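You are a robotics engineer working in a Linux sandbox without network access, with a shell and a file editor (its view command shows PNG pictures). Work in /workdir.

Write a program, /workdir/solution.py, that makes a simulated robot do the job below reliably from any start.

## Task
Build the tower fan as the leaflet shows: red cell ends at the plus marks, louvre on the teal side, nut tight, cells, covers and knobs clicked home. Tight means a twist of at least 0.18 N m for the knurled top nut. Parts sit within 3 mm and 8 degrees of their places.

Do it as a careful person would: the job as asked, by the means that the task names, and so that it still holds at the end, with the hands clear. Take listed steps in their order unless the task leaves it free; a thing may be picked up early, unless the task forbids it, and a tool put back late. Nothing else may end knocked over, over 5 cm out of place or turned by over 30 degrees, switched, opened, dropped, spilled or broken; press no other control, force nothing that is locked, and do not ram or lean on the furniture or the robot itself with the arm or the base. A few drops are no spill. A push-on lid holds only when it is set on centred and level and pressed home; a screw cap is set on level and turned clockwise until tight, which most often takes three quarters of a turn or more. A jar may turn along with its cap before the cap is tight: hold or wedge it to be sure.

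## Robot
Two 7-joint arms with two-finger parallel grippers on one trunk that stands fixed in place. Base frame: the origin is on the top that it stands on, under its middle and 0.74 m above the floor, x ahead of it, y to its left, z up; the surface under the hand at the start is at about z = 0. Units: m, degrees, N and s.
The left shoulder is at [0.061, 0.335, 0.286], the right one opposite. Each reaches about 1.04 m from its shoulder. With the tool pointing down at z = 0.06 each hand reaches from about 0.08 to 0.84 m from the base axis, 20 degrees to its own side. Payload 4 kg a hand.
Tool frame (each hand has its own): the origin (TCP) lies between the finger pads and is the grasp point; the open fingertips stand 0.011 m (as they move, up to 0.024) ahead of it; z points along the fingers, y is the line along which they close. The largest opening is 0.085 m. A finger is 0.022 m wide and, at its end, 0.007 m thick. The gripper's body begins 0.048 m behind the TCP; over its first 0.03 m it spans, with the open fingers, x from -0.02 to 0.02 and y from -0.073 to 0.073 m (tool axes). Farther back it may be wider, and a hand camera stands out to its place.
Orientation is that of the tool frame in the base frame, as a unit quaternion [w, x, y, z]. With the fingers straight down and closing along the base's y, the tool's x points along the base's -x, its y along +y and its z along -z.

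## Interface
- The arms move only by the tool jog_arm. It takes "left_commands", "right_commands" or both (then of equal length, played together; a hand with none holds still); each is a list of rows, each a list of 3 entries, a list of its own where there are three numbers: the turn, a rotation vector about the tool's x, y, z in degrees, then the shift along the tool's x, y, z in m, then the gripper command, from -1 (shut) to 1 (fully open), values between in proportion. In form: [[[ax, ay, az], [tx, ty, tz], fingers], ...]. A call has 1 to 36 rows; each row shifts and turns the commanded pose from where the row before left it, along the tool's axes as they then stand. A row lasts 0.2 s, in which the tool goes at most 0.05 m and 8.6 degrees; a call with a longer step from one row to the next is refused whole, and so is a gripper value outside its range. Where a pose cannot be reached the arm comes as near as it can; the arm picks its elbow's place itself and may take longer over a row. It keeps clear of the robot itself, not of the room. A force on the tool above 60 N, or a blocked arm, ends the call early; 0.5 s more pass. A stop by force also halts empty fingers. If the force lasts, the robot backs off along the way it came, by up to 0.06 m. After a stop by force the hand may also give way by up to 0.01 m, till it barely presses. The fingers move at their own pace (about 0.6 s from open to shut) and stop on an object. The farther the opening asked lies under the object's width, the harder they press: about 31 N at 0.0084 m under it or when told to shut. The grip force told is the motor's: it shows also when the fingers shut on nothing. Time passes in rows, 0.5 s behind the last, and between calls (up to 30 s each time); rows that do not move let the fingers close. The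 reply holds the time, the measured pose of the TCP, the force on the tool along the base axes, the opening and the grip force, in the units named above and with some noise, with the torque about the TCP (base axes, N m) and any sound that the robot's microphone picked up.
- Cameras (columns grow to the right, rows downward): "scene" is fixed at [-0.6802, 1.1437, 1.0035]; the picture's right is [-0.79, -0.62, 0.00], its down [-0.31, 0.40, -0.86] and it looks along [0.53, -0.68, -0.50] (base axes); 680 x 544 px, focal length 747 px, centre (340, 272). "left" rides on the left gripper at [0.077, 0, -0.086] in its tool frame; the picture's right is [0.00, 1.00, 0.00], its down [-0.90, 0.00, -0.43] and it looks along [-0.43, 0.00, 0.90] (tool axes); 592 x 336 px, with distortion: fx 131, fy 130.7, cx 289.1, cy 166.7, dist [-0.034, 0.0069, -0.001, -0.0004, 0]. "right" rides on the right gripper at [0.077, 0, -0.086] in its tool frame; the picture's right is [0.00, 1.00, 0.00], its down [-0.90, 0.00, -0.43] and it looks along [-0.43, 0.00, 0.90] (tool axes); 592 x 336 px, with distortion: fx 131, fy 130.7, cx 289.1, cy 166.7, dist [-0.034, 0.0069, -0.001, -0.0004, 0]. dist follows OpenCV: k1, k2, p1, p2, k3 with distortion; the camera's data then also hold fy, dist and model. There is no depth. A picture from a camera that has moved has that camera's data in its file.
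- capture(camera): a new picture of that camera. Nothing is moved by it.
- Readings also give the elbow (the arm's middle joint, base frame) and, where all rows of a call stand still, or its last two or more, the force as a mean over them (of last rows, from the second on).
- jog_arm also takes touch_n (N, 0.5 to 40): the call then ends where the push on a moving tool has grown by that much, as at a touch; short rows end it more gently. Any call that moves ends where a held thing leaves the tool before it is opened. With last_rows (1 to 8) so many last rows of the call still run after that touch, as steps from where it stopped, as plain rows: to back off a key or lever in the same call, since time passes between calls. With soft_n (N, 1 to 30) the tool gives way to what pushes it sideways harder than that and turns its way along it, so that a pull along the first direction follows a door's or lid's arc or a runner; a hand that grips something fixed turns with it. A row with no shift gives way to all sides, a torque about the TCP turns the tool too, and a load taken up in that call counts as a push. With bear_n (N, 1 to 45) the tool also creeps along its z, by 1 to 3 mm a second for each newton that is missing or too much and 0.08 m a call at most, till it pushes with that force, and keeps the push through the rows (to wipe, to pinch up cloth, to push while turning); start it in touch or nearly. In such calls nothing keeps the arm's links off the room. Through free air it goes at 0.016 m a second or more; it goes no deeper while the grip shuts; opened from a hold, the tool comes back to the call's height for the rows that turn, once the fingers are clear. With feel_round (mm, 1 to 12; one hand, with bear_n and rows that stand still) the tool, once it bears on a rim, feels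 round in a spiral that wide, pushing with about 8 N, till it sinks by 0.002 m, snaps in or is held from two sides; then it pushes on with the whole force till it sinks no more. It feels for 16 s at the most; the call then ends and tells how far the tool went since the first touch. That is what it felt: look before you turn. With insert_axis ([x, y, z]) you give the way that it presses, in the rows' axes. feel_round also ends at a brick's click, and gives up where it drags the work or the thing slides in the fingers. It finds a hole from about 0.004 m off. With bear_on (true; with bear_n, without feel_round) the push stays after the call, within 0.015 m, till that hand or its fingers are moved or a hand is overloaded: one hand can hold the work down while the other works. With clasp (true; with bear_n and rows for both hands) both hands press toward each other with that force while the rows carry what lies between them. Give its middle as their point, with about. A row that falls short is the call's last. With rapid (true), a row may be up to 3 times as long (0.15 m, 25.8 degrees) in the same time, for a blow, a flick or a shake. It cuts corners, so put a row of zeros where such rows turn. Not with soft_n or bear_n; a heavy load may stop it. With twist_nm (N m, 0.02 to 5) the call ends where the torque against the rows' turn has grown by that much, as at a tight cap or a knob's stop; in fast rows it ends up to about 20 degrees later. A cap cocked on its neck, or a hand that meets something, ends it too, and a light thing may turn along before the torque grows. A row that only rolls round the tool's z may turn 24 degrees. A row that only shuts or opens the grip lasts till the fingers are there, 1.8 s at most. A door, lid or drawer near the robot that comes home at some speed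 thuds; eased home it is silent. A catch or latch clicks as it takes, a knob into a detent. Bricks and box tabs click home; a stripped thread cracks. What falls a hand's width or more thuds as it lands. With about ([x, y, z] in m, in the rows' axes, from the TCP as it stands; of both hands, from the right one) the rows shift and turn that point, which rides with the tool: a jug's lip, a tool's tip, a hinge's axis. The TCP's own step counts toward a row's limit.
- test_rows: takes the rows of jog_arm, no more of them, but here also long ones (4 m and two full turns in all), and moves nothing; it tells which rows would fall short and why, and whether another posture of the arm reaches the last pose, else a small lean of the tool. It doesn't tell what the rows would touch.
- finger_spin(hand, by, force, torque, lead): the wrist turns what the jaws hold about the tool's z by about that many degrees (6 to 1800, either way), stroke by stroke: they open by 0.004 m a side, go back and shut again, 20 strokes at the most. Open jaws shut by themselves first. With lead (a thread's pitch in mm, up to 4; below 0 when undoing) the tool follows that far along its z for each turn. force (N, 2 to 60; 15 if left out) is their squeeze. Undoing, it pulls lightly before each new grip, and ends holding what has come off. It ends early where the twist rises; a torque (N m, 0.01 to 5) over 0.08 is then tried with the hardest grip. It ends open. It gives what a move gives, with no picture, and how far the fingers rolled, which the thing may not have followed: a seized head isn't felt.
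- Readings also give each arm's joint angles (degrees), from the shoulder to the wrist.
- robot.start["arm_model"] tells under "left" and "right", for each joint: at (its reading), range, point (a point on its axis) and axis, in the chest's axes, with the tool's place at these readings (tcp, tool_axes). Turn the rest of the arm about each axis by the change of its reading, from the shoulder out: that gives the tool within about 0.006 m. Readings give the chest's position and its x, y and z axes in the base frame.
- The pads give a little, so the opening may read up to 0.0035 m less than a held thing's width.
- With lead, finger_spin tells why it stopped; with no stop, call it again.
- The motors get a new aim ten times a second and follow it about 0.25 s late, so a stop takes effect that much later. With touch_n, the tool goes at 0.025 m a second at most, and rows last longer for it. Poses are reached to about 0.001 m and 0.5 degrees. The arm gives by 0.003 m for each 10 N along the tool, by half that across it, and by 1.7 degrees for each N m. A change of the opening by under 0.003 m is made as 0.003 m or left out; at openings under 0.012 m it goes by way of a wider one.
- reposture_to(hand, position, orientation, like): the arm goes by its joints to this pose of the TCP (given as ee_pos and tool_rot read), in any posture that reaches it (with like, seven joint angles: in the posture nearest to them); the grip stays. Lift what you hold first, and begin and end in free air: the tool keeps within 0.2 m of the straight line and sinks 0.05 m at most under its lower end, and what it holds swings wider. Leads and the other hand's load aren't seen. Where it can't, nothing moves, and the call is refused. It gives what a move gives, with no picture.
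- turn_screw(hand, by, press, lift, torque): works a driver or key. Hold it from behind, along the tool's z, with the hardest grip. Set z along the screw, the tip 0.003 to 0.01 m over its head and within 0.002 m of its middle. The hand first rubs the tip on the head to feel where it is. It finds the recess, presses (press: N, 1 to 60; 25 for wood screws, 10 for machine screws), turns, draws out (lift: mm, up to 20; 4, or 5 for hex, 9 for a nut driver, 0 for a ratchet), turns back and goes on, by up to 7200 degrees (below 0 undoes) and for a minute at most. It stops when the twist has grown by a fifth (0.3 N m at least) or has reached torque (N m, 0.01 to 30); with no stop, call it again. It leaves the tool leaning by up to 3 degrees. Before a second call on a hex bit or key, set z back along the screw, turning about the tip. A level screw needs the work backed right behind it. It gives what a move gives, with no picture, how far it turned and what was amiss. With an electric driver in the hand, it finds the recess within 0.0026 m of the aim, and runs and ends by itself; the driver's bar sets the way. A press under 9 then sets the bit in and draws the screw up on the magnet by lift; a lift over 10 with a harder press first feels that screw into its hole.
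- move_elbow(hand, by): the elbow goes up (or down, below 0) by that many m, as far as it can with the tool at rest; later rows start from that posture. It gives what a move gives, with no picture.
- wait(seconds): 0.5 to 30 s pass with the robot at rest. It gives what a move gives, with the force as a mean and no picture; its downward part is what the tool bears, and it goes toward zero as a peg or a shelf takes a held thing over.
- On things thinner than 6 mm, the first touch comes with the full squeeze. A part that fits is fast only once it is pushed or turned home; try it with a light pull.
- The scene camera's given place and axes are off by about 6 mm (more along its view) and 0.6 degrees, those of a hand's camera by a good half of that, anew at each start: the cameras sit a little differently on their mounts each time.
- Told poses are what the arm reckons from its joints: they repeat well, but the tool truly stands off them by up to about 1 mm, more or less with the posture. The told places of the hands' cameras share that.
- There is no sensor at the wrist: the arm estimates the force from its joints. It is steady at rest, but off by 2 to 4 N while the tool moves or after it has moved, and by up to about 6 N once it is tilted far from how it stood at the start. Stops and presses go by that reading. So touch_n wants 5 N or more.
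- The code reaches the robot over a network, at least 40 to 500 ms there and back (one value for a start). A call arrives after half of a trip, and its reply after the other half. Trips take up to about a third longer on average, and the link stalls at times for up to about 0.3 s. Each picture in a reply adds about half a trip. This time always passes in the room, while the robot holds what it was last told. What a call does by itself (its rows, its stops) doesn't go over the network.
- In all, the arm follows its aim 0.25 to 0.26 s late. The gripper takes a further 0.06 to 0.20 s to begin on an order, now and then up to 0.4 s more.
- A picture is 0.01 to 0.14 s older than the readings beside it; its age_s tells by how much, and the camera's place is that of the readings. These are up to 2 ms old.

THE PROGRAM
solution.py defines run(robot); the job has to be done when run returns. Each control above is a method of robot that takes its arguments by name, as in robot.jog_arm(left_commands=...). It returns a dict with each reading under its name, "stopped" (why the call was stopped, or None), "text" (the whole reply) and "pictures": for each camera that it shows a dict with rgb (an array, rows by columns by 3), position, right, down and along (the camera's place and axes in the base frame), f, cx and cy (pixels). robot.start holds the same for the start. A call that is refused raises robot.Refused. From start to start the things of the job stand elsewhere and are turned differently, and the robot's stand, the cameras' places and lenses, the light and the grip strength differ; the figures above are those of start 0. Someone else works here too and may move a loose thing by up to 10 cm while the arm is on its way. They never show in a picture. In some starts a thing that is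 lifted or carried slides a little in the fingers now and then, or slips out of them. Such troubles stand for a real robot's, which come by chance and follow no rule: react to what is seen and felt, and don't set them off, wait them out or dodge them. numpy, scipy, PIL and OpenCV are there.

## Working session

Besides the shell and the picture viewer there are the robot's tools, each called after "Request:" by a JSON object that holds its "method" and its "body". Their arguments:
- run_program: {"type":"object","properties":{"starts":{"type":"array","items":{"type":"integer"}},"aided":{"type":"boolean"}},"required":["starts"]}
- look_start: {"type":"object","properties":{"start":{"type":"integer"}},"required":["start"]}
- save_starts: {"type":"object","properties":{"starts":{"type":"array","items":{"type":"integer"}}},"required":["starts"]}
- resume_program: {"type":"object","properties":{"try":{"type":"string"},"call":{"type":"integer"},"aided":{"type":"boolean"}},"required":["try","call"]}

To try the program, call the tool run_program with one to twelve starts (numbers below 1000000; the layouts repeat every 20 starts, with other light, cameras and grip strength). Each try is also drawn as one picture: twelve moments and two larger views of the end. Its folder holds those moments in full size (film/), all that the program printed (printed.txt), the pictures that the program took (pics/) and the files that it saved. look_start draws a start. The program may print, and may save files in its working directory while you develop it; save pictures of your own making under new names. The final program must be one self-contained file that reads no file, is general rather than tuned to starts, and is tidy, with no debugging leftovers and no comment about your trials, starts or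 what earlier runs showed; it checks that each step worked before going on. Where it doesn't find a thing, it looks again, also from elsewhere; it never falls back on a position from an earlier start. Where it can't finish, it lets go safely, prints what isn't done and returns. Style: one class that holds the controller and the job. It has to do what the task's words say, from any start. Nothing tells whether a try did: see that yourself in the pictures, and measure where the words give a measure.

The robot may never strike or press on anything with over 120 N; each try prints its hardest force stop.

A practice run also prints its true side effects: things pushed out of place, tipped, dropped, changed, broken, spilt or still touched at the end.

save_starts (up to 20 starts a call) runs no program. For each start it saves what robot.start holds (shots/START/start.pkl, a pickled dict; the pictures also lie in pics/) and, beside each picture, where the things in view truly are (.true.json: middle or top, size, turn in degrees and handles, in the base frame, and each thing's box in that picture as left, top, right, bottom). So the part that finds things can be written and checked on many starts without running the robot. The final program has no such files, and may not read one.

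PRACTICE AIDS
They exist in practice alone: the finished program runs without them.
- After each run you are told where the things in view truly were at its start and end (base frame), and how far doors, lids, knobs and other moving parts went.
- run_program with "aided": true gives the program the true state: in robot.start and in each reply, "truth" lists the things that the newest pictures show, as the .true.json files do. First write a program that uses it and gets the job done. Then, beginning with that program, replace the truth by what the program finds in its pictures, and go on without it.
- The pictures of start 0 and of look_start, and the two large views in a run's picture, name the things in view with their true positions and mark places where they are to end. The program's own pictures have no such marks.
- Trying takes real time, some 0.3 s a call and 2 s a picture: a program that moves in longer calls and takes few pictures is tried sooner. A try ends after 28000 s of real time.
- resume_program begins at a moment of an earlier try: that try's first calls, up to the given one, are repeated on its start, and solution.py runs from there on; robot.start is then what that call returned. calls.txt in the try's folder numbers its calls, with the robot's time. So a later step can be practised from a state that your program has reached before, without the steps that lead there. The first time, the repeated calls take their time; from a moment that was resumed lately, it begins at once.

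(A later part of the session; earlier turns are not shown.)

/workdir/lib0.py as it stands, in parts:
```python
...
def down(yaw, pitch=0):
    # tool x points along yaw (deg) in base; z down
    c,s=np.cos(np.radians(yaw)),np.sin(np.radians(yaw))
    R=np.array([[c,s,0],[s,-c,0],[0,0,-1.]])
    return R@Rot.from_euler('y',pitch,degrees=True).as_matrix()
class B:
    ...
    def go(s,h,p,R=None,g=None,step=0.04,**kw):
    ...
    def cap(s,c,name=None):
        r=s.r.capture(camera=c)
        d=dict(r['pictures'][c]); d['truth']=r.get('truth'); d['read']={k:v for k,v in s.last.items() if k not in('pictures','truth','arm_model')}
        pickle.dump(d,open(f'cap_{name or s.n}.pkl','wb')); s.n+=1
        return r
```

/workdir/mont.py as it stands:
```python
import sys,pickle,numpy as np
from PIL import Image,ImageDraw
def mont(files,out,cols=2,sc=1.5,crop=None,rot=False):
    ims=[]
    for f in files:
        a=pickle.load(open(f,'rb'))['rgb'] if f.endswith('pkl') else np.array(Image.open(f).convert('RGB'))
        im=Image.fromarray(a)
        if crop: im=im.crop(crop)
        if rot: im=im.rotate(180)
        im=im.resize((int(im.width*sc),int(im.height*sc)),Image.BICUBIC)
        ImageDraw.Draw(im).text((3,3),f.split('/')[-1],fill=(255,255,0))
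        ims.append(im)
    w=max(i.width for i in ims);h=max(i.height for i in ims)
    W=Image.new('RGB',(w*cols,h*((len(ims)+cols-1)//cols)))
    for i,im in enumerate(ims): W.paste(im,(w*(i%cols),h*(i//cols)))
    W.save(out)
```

View /workdir/v/a.png

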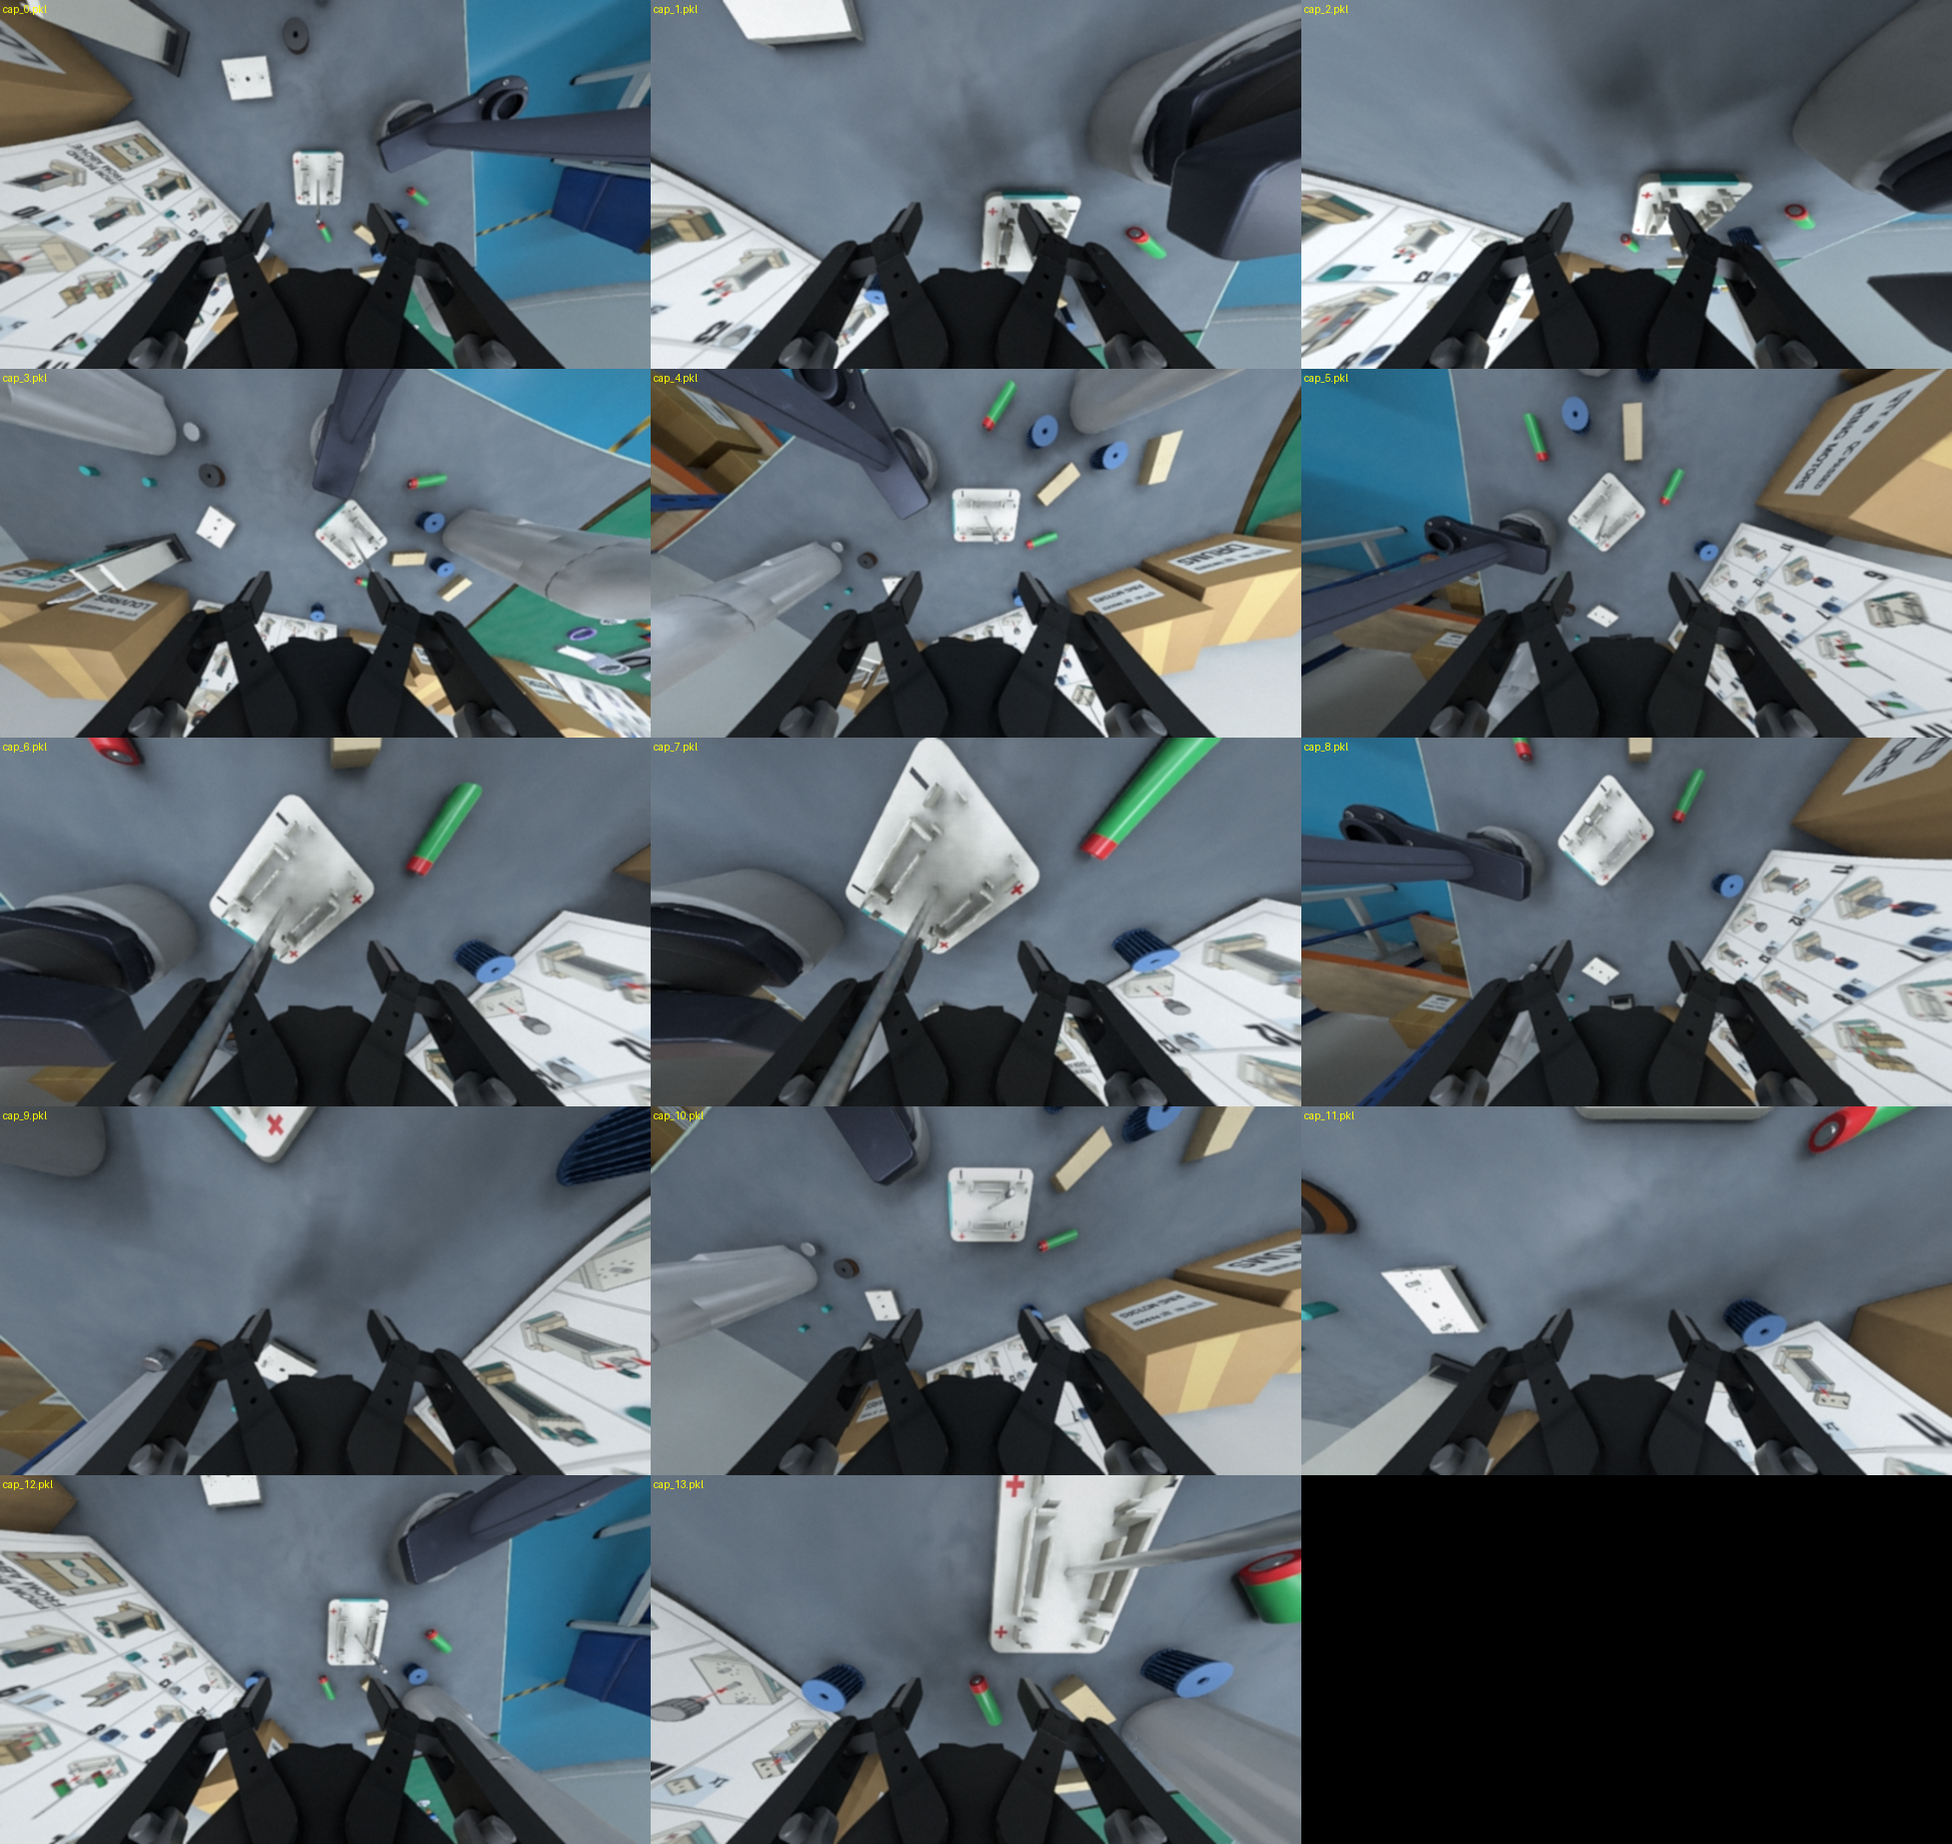

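```bash
cd /workdir; cat lib0.py > solution.py; cat >> solution.py <<'EOF'
def campose(c,yaw,pitch):
    R=down(yaw,pitch)
    return np.array(c)-R@np.array([0.077,0,-0.086]),R
def run(robot):
    b=B(robot)
    c=np.array([0.202,-0.027,0])
    b.go('right',[0.40,-0.40,0.35],down(180))
    def visit(h,cam,yaw,pit,name,up=0.2):
        p,R=campose(cam,yaw,pit)
        b.go(h,[p[0],p[1],up],R); b.go(h,p,R); b.cap(h,name); b.go(h,[p[0],p[1],up],R)
    for yaw in (264,219,174,129):
        u=down(yaw)[:,0]
        visit('left',c+u*0.0+[0,0,0.28],yaw,0,f'bt{yaw}')
        visit('left',c-u*0.05+[0,0,0.125],yaw,0,f'bn{yaw}')
        visit('left',c-u*0.07+[0,0,0.10],yaw,25,f'bm{yaw}')
    for yaw in (84,):
        u=down(yaw)[:,0]
        visit('left',c+u*0.115+[0,0,0.12],yaw,0,f'bf{yaw}')
        visit('left',c+u*0.125+[0,0,0.075],yaw,-30,f'bg{yaw}')
    for nm,q in (('cover',[0.224,0.199,0.022]),('cell',[0.311,0.177,0.018]),('motor',[0.261,0.423,0.018]),('drum',[0.342,0.344,0.032])):
        visit('left',np.array(q)+[-0.03,0,0.105],180,0,nm+'a',0.15)
        visit('left',np.array(q)+[-0.07,0,0.105],180,0,nm+'b',0.15)
    b.go('left',[0.35,0.15,0.25],down(180))
    for nm,q in (('nut',[0.234,-0.214,0.02]),('knob',[0.259,-0.388,0.014])):
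        visit('right',np.array(q)+[0,0.03,0.105],90,0,nm+'a',0.2)
    for yaw in (120,210):
      for nm,q in (('side',[0.312,-0.171,0.124]),('louv',[0.358,-0.296,0.124])):
        u=down(yaw)[:,0]
        visit('right',np.array(q)+u*0.02+[0,0,0.105],yaw,0,nm+f'a{yaw}',0.2)
        visit('right',np.array(q)+u*0.08+[0,0,0.105],yaw,0,nm+f'b{yaw}',0.2)
    b.go('right',[0.35,-0.08,0.25],down(270,-65)); b.cap('right','hand1')
    b.go('left',[0.35,0.15,0.25],down(180),g=-1);b.go('left',[0.35,0.15,0.25],down(180),g=-1); b.cap('right','hand2')
    b.go('left',[0.35,0.15,0.25],down(270)); b.cap('right','hand3'); b.cap('left','shut')
    b.go('left',[0.35,0.15,0.25],down(270),g=1);b.go('left',[0.35,0.15,0.25],down(270),g=1); b.cap('right','hand4')
EOF
```

```text
(no output)
```

Request:
{"method": "run_program", "body": {"starts": [15], "aided": true}}

```text
start 15: the program ran to its end; ended at 153 s after 141 calls; force stops 4, the hardest at 97 N; side effects: none; picture: runs/005_start15/film.png
truly, at the start (base frame, m): tower base middle [0.202, -0.027, 0.076], turned -96.0 degrees; ring motor middle [0.261, 0.423, 0.009], turned -168.0 degrees; impeller drum middle [0.066, 0.14, 0.016], turned -33.0 degrees; impeller drum middle [0.42, 0.093, 0.016], turned 82.0 degrees; impeller drum middle [0.342, 0.344, 0.016], turned 164.0 degrees; grooved side middle [0.312, -0.171, 0.065], turned 120.0 degrees; grooved side middle [0.337, -0.215, 0.065], turned -60.0 degrees; slatted louvre middle [0.358, -0.296, 0.065], turned -60.0 degrees; intake mesh middle [0.4, -0.272, 0.065], turned -60.0 degrees; knurled top nut middle [0.234, -0.214, 0.01], turned -102.0 degrees; tower cell middle [0.332, 0.11, 0.009], turned 8.0 degrees; cell cover middle [0.224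, 0.199, 0.011], turned -19.0 degrees; fluted knob middle [0.259, -0.388, 0.007], turned 55.0 degrees; tower cell middle [0.311, 0.177, 0.009], turned -79.0 degrees; cell cover middle [0.196, 0.328, 0.011], turned -107.0 degrees; fluted knob middle [0.174, -0.347, 0.007], turned 79.0 degrees
truly, at the end (base frame, m): tower base middle [0.202, -0.027, 0.076], turned -96.0 degrees; ring motor middle [0.261, 0.423, 0.009], turned -168.0 degrees; impeller drum middle [0.066, 0.14, 0.016], turned -33.0 degrees; impeller drum middle [0.42, 0.093, 0.016], turned 82.0 degrees; impeller drum middle [0.342, 0.344, 0.016], turned 164.0 degrees; grooved side middle [0.31, -0.168, 0.065], turned 120.0 degrees; grooved side middle [0.337, -0.215, 0.065], turned -60.0 degrees; slatted louvre middle [0.358, -0.296, 0.065], turned -60.0 degrees; intake mesh middle [0.4, -0.272, 0.065], turned -60.0 degrees; knurled top nut middle [0.234, -0.214, 0.01], turned -102.0 degrees; tower cell middle [0.332, 0.11, 0.009], turned 8.0 degrees; cell cover middle [0.224, 0.199, 0.011], turned -19.0 degrees; fluted knob middle [0.259, -0.388, 0.007], turned 55.0 degrees; tower cell middle [0.311, 0.177, 0.009], turned -79.0 degrees; cell cover middle [0.196, 0.328, 0.011], turned -107.0 degrees; fluted knob middle [0.174, -0.347, 0.007], turned 79.0 degrees
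ght [ 0.3565 -0.2934  0.143 ] err [1.1 0.7 0. ] [-0.3 -0.6 -0.1] None [-47.5, 53.0, -93.0, 124.7, 56.3, 71.9, 47.2] []
go right [ 0.3565 -0.2934  0.2   ] err [-0.8 -0.2  0. ] [ 0.2  0.1 -0.1] None [-51.6, 48.3, -100.8, 119.8, 48.7, 77.8, 52.1] []
go right [ 0.3614 -0.1425  0.2   ] err [-0.7  0.   0.4] [-0.1 -0.   0.1] None [-17.1, 62.4, -105.5, 110.7, 58.9, 93.4, 111.7] []
go right [ 0.3614 -0.1425  0.143 ] err [ 0.2  0.  -0.9] [-0.2 -0.1  0.1] None [-16.0, 67.5, -100.1, 115.9, 65.5, 88.9, 108.5] []
go right [ 0.3614 -0.1425  0.2   ] err [-0.3 -0.1  0.9] [0.5 0.3 0.1] None [-17.6, 62.8, -106.2, 110.9, 59.0, 93.4, 111.8] []
go right [ 0.3094 -0.1725  0.2   ] err [-0.1 -0.5 -0.4] [-0.3  0.1  0. ] None [-21.5, 59.8, -110.2, 120.3, 54.3, 90.5, 105.6] []
go right [ 0.3094 -0.1725  0.143 ] err [ 0.1  0.4 -0.8] [ 0.  -0.1  0.1] None [-19.4, 64.9, -103.7, 125.9, 61.8, 85.8, 101.6] []
go right [ 0.3094 -0.1725  0.2   ] err [-0.3 -0.5  1.3] [-0.   0.1  0. ] None [-21.6, 60.1, -110.8, 120.2, 54.2, 90.9, 105.5] []
go right [ 0.4074 -0.2675  0.2   ] err [-0.1  0.1 -0.6] [ 0.3 -0.2 -0.3] None [-37.3, 66.9, -109.6, 110.8, 60.8, 98.4, 129.8] []
go right [ 0.4074 -0.2675  0.143 ] err [ 0.5 -0.  -0.5] [ 0.1 -0.2  0.1] None [-36.7, 71.4, -103.9, 116.0, 67.0, 93.8, 127.8] []
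go right [ 0.4074 -0.2675  0.2   ] err [-1.1  0.2  0.7] [-0.5  0.2  0.1] None [-37.2, 66.2, -109.7, 111.4, 61.0, 98.2, 129.7] []
go right [ 0.3554 -0.2975  0.2   ] err [ 0.1  0.1 -0.1] [ 0.3  0.2 -0.3] None [-44.9, 65.6, -114.8, 119.9, 56.4, 96.8, 127.1] []
go right [ 0.3554 -0.2975  0.143 ] err [-0.5 -0.1 -0.5] [-0.1 -0.4  0.3] None [-42.9, 70.7, -108.4, 125.5, 63.5, 93.2, 123.9] []
go right [ 0.3554 -0.2975  0.2   ] err [-0.1 -0.2  0.5] [ 0.   0.4 -0.1] None [-44.9, 65.2, -114.8, 120.1, 56.4, 96.6, 127.1] []
go right [ 0.35 -0.08  0.25] err [ 0.4  0.3 -0.3] [-0.1 -0.2 -0.1] None [-35.4, 109.0, -134.9, 132.3, 78.8, 70.9, 175.2] []
go left [0.35 0.15 0.25] err [-0.1  0.6 -0.6] [-0.2 -0.2  0. ] None [-23.2, 49.0, -102.4, 107.1, 47.4, 87.6, 92.3] []
go left [0.35 0.15 0.25] err [ 0.4 -0.9  0.7] [0.3 0.2 0. ] None [-22.5, 48.5, -102.0, 106.9, 47.4, 87.9, 92.0] []
go left [0.35 0.15 0.25] err [ 0.   0.9 -0.8] [-0.1  0.2  0. ] None [-25.3, 27.9, -80.7, 107.2, 29.6, 70.7, 25.0] []
go left [0.35 0.15 0.25] err [ 0.3 -0.3 -0.1] [-0.1 -0.2  0. ] None [-25.8, 27.9, -81.1, 107.2, 29.4, 70.4, 25.3] []
go left [0.35 0.15 0.25] err [ 0.3 -0.3 -0.1] [-0.1 -0.2 -0.2] None [-25.8, 27.9, -81.1, 107.2, 29.4, 70.4, 25.3] []
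```

```bash
cd /workdir; grep -v None runs/005_start15/printed.txt | cut -c1-400; python3 -c "
from mont import *
import glob,pickle
D='runs/005_start15/cap_%s.pkl'
mont([D%i for i in ('bn264','bn174','bm264','bm174','bf84','bg84')],'v/a.png',2,3,(140,0,440,215))
mont([D%i for i in ('hand1','hand2','hand3','hand4')],'v/b.png',2,2.5,(140,0,440,250))
"
```

```text
go left [ 0.2824  0.0381 -0.0105] err [ 0.4 -1.2 25. ] [ 0.   0.1 -0.1] stopped in row 6 (left hand): the force on the tool passed its limit at 70 N (the readings are from after the stop); the commanded pose is now the measured one [6.8, 51.0, -38.4, 117.5, 11.6, 26.3, 95.2] []
go left [ 0.3049 -0.0378 -0.0105] err [ 1.3 -1.2 25.1] [ 0.1  0.6 -0.1] stopped in row 6 (left hand): the force on the tool passed its limit at 60 N (the readings are from after the stop); the commanded pose is now the measured one [21.0, 63.5, -46.3, 86.6, 26.0, 62.1, 116.5] []
go left [ 0.2671 -0.1074 -0.0105] err [ 10.5 -15.7  68.4] [-0.2  9.4  0.4] stopped in row 6 (left hand): the force on the tool passed its limit at 97 N (the readings are from after the stop); the commanded pose is now the measured one [38.7, 63.7, -52.3, 73.5, 39.7, 78.0, 139.4] []
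go left [0.206  0.0108 0.034 ] err [-0.4 -5.3 32.4] [0.6 4.3 0.1] stopped in row 5 (left hand): the force on the tool passed its limit at 85 N (the readings are from after the stop); the commanded pose is now the measured one [20.9, 48.8, -66.1, 124.7, 65.5, 47.9, 147.2] []
```

View /workdir/v/a.png

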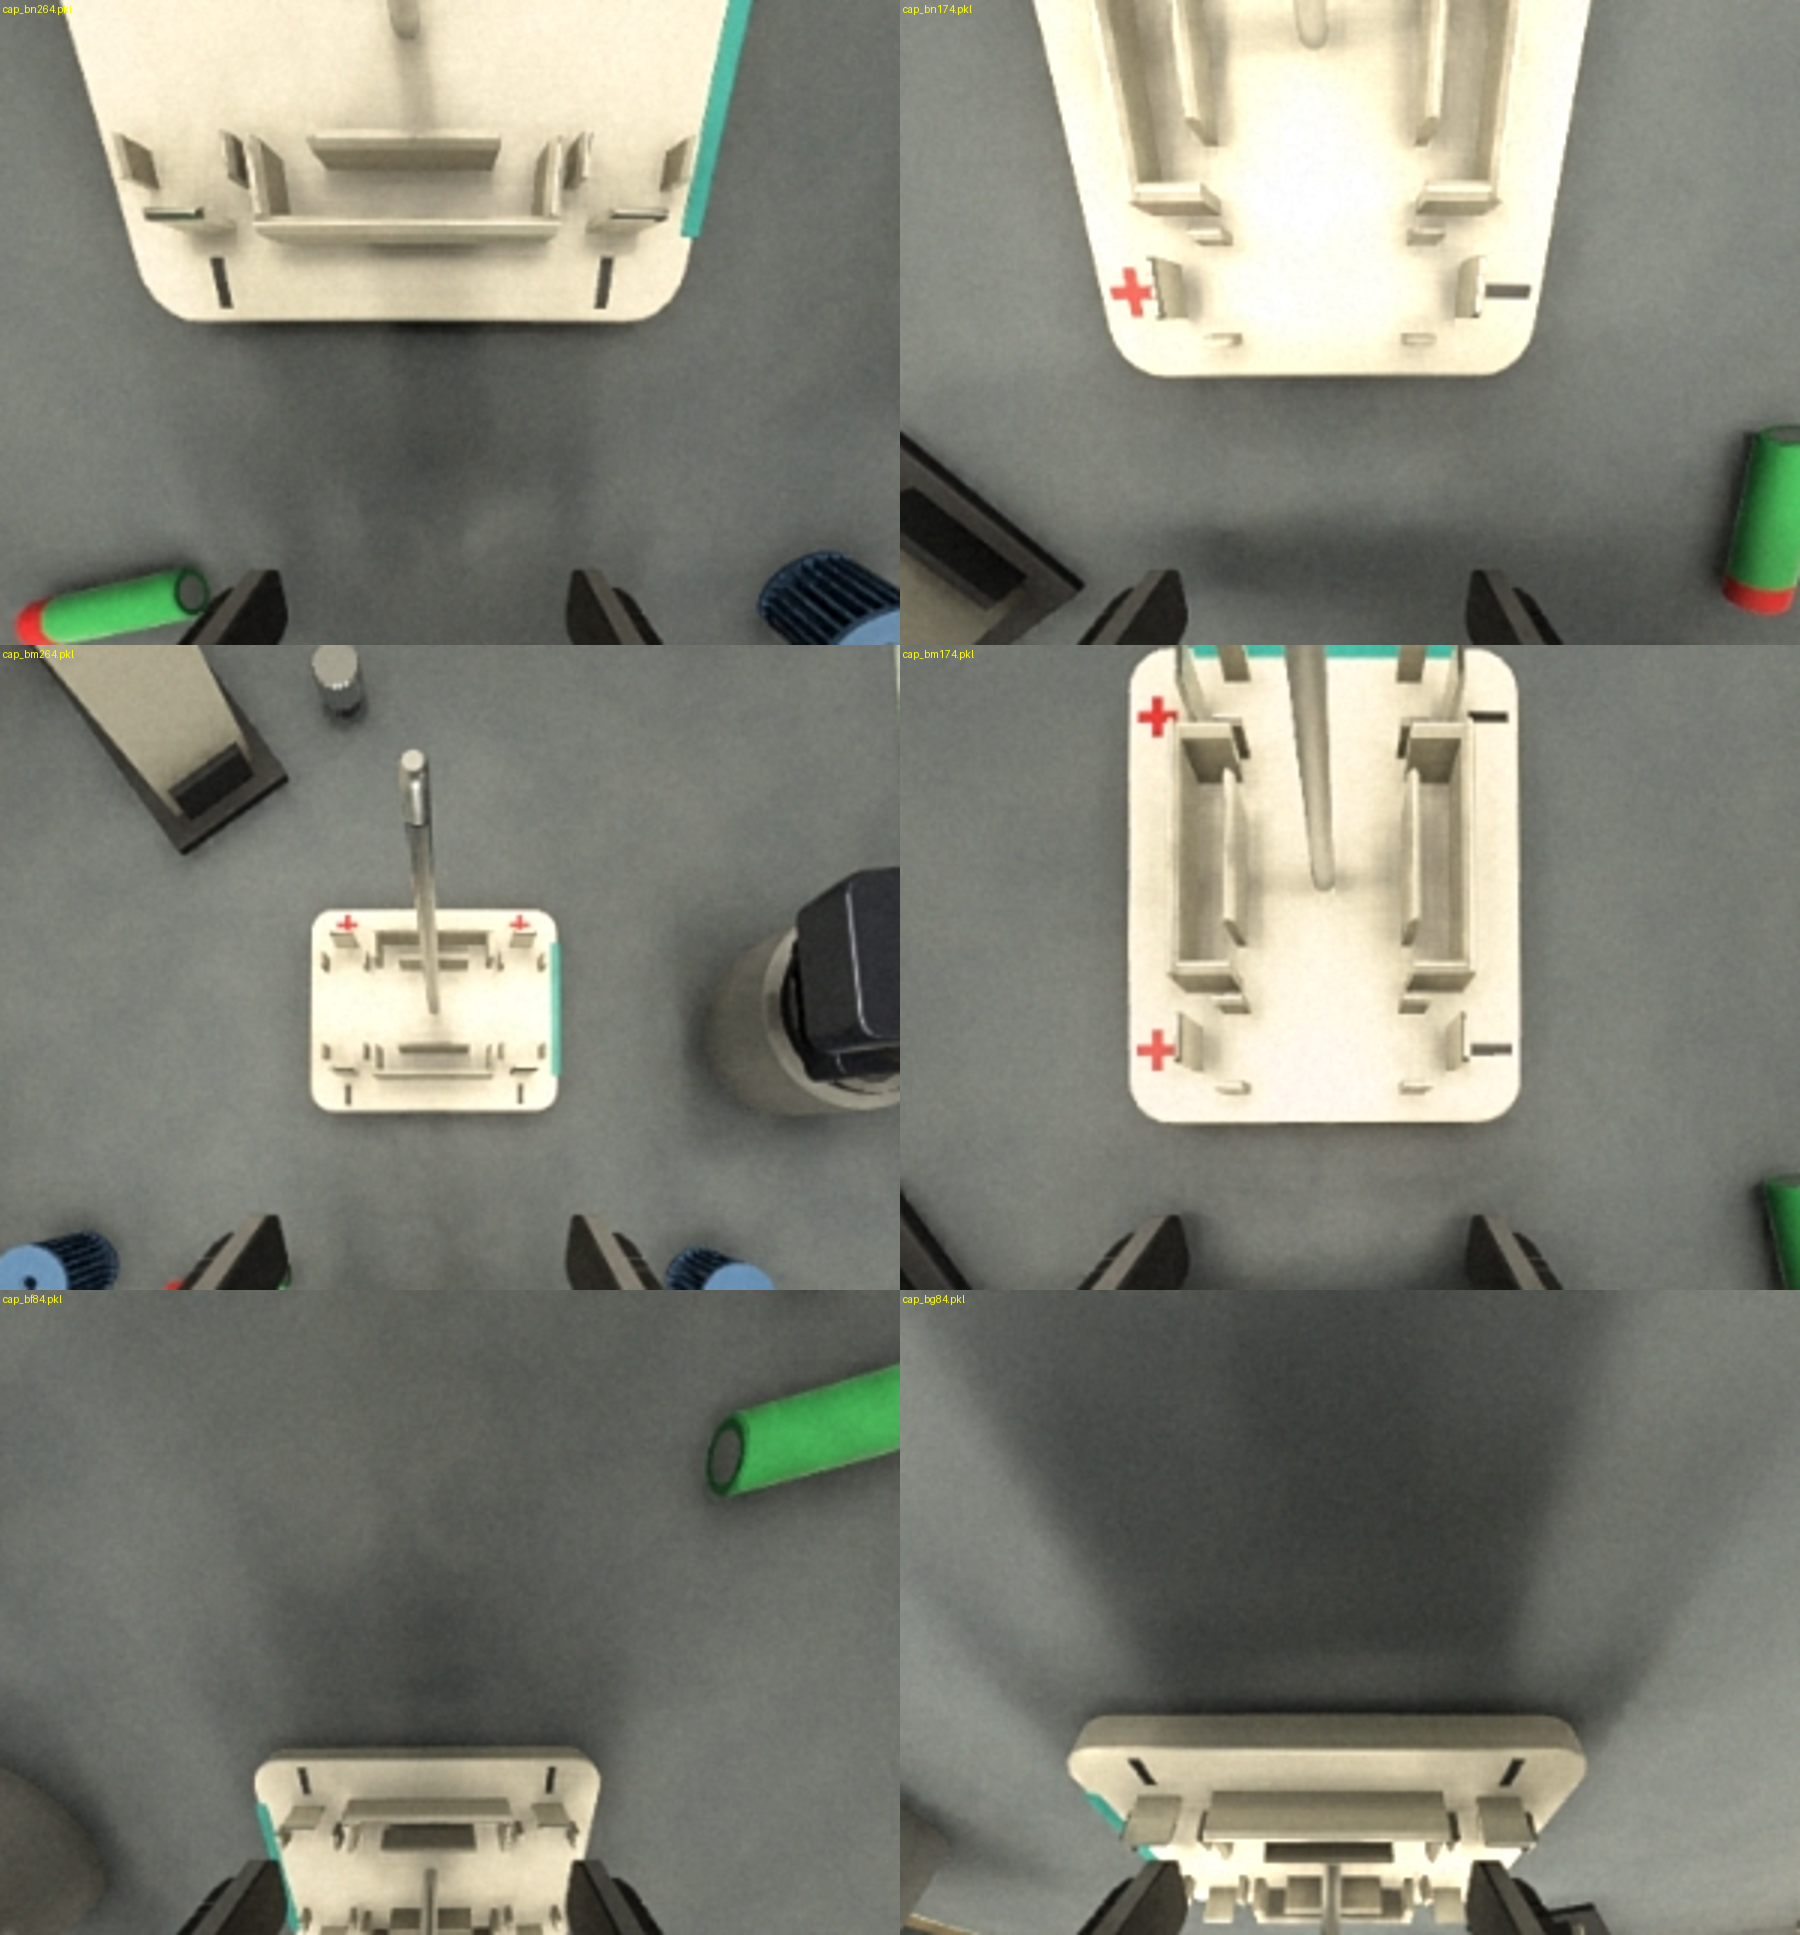

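View /workdir/v/b.png

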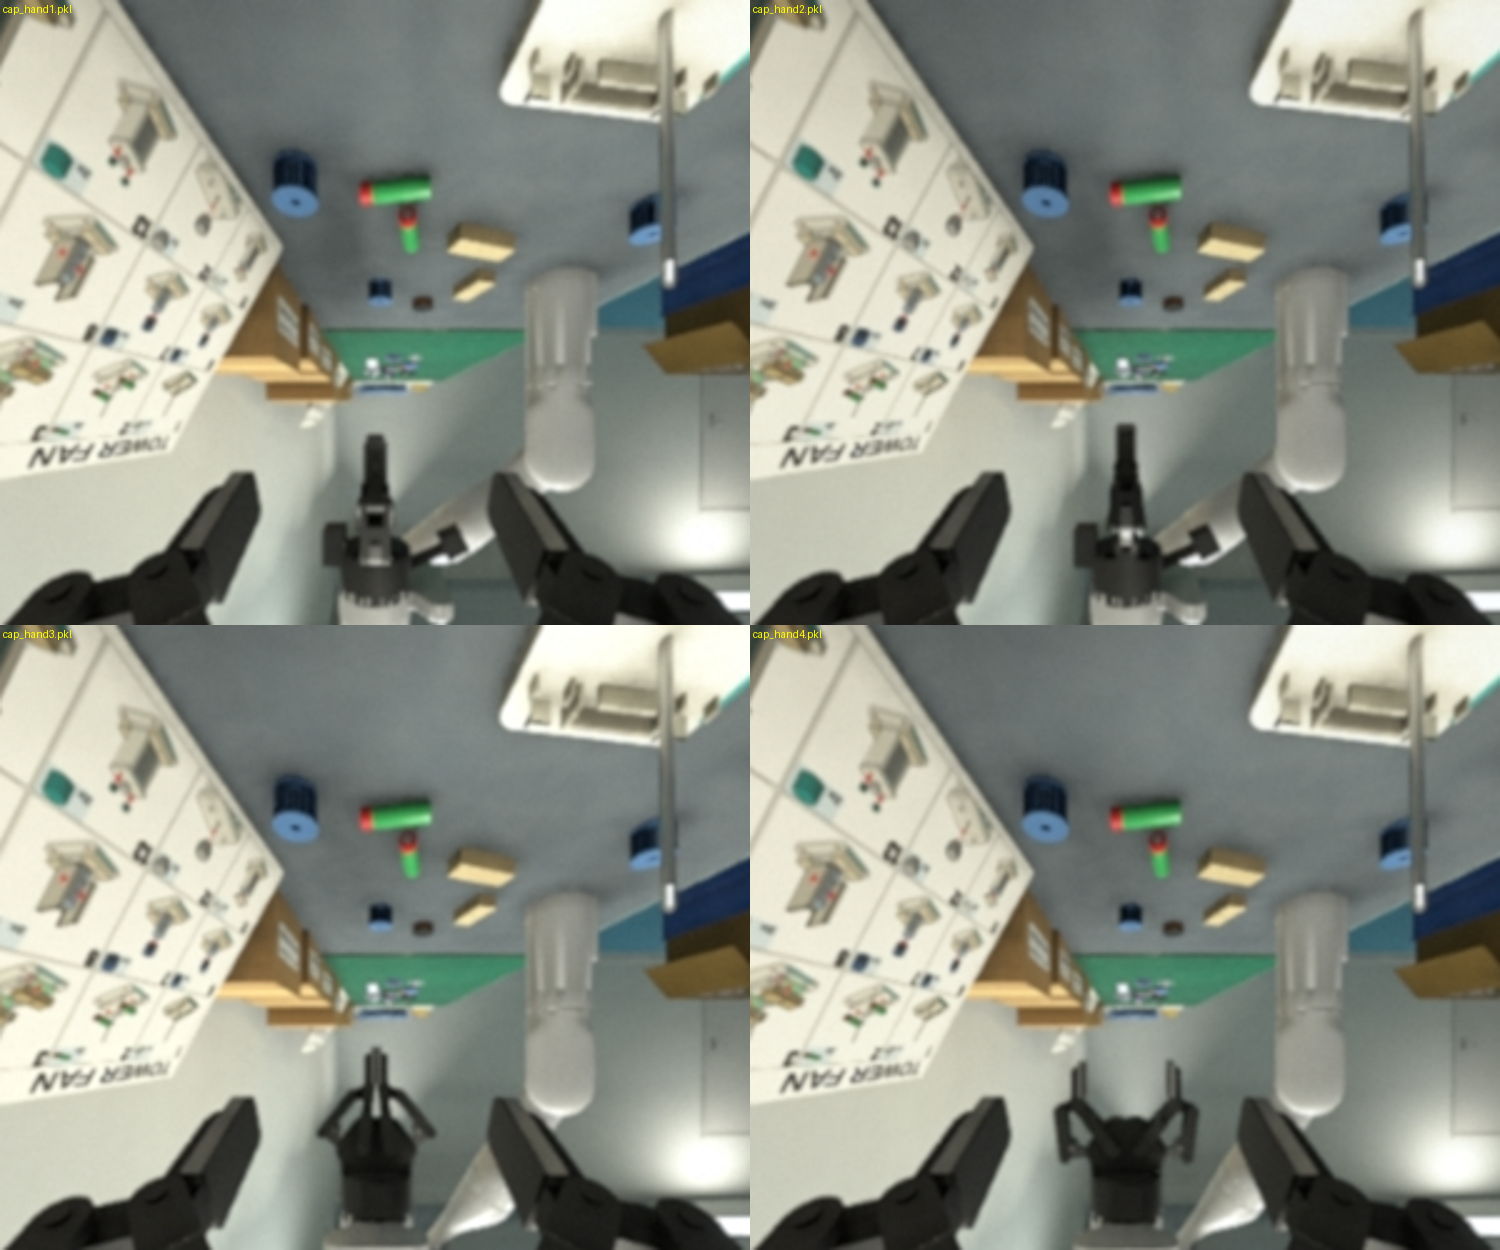

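```bash
cd /workdir; python3 -c "
from mont import *
import glob,pickle
D='runs/005_start15/cap_%s.pkl'
mont([D%i for i in ('covera','cellb','motora','motorb','druma','drumb','nuta','knoba')],'v/a.png',4,3,(215,60,365,230))
mont([D%i for i in ('sidea120','sideb120','sidea210','louva120','louvb120','louva210')],'v/b.png',3,2.5,(170,0,410,250))
"
```

```text
(no output)
```

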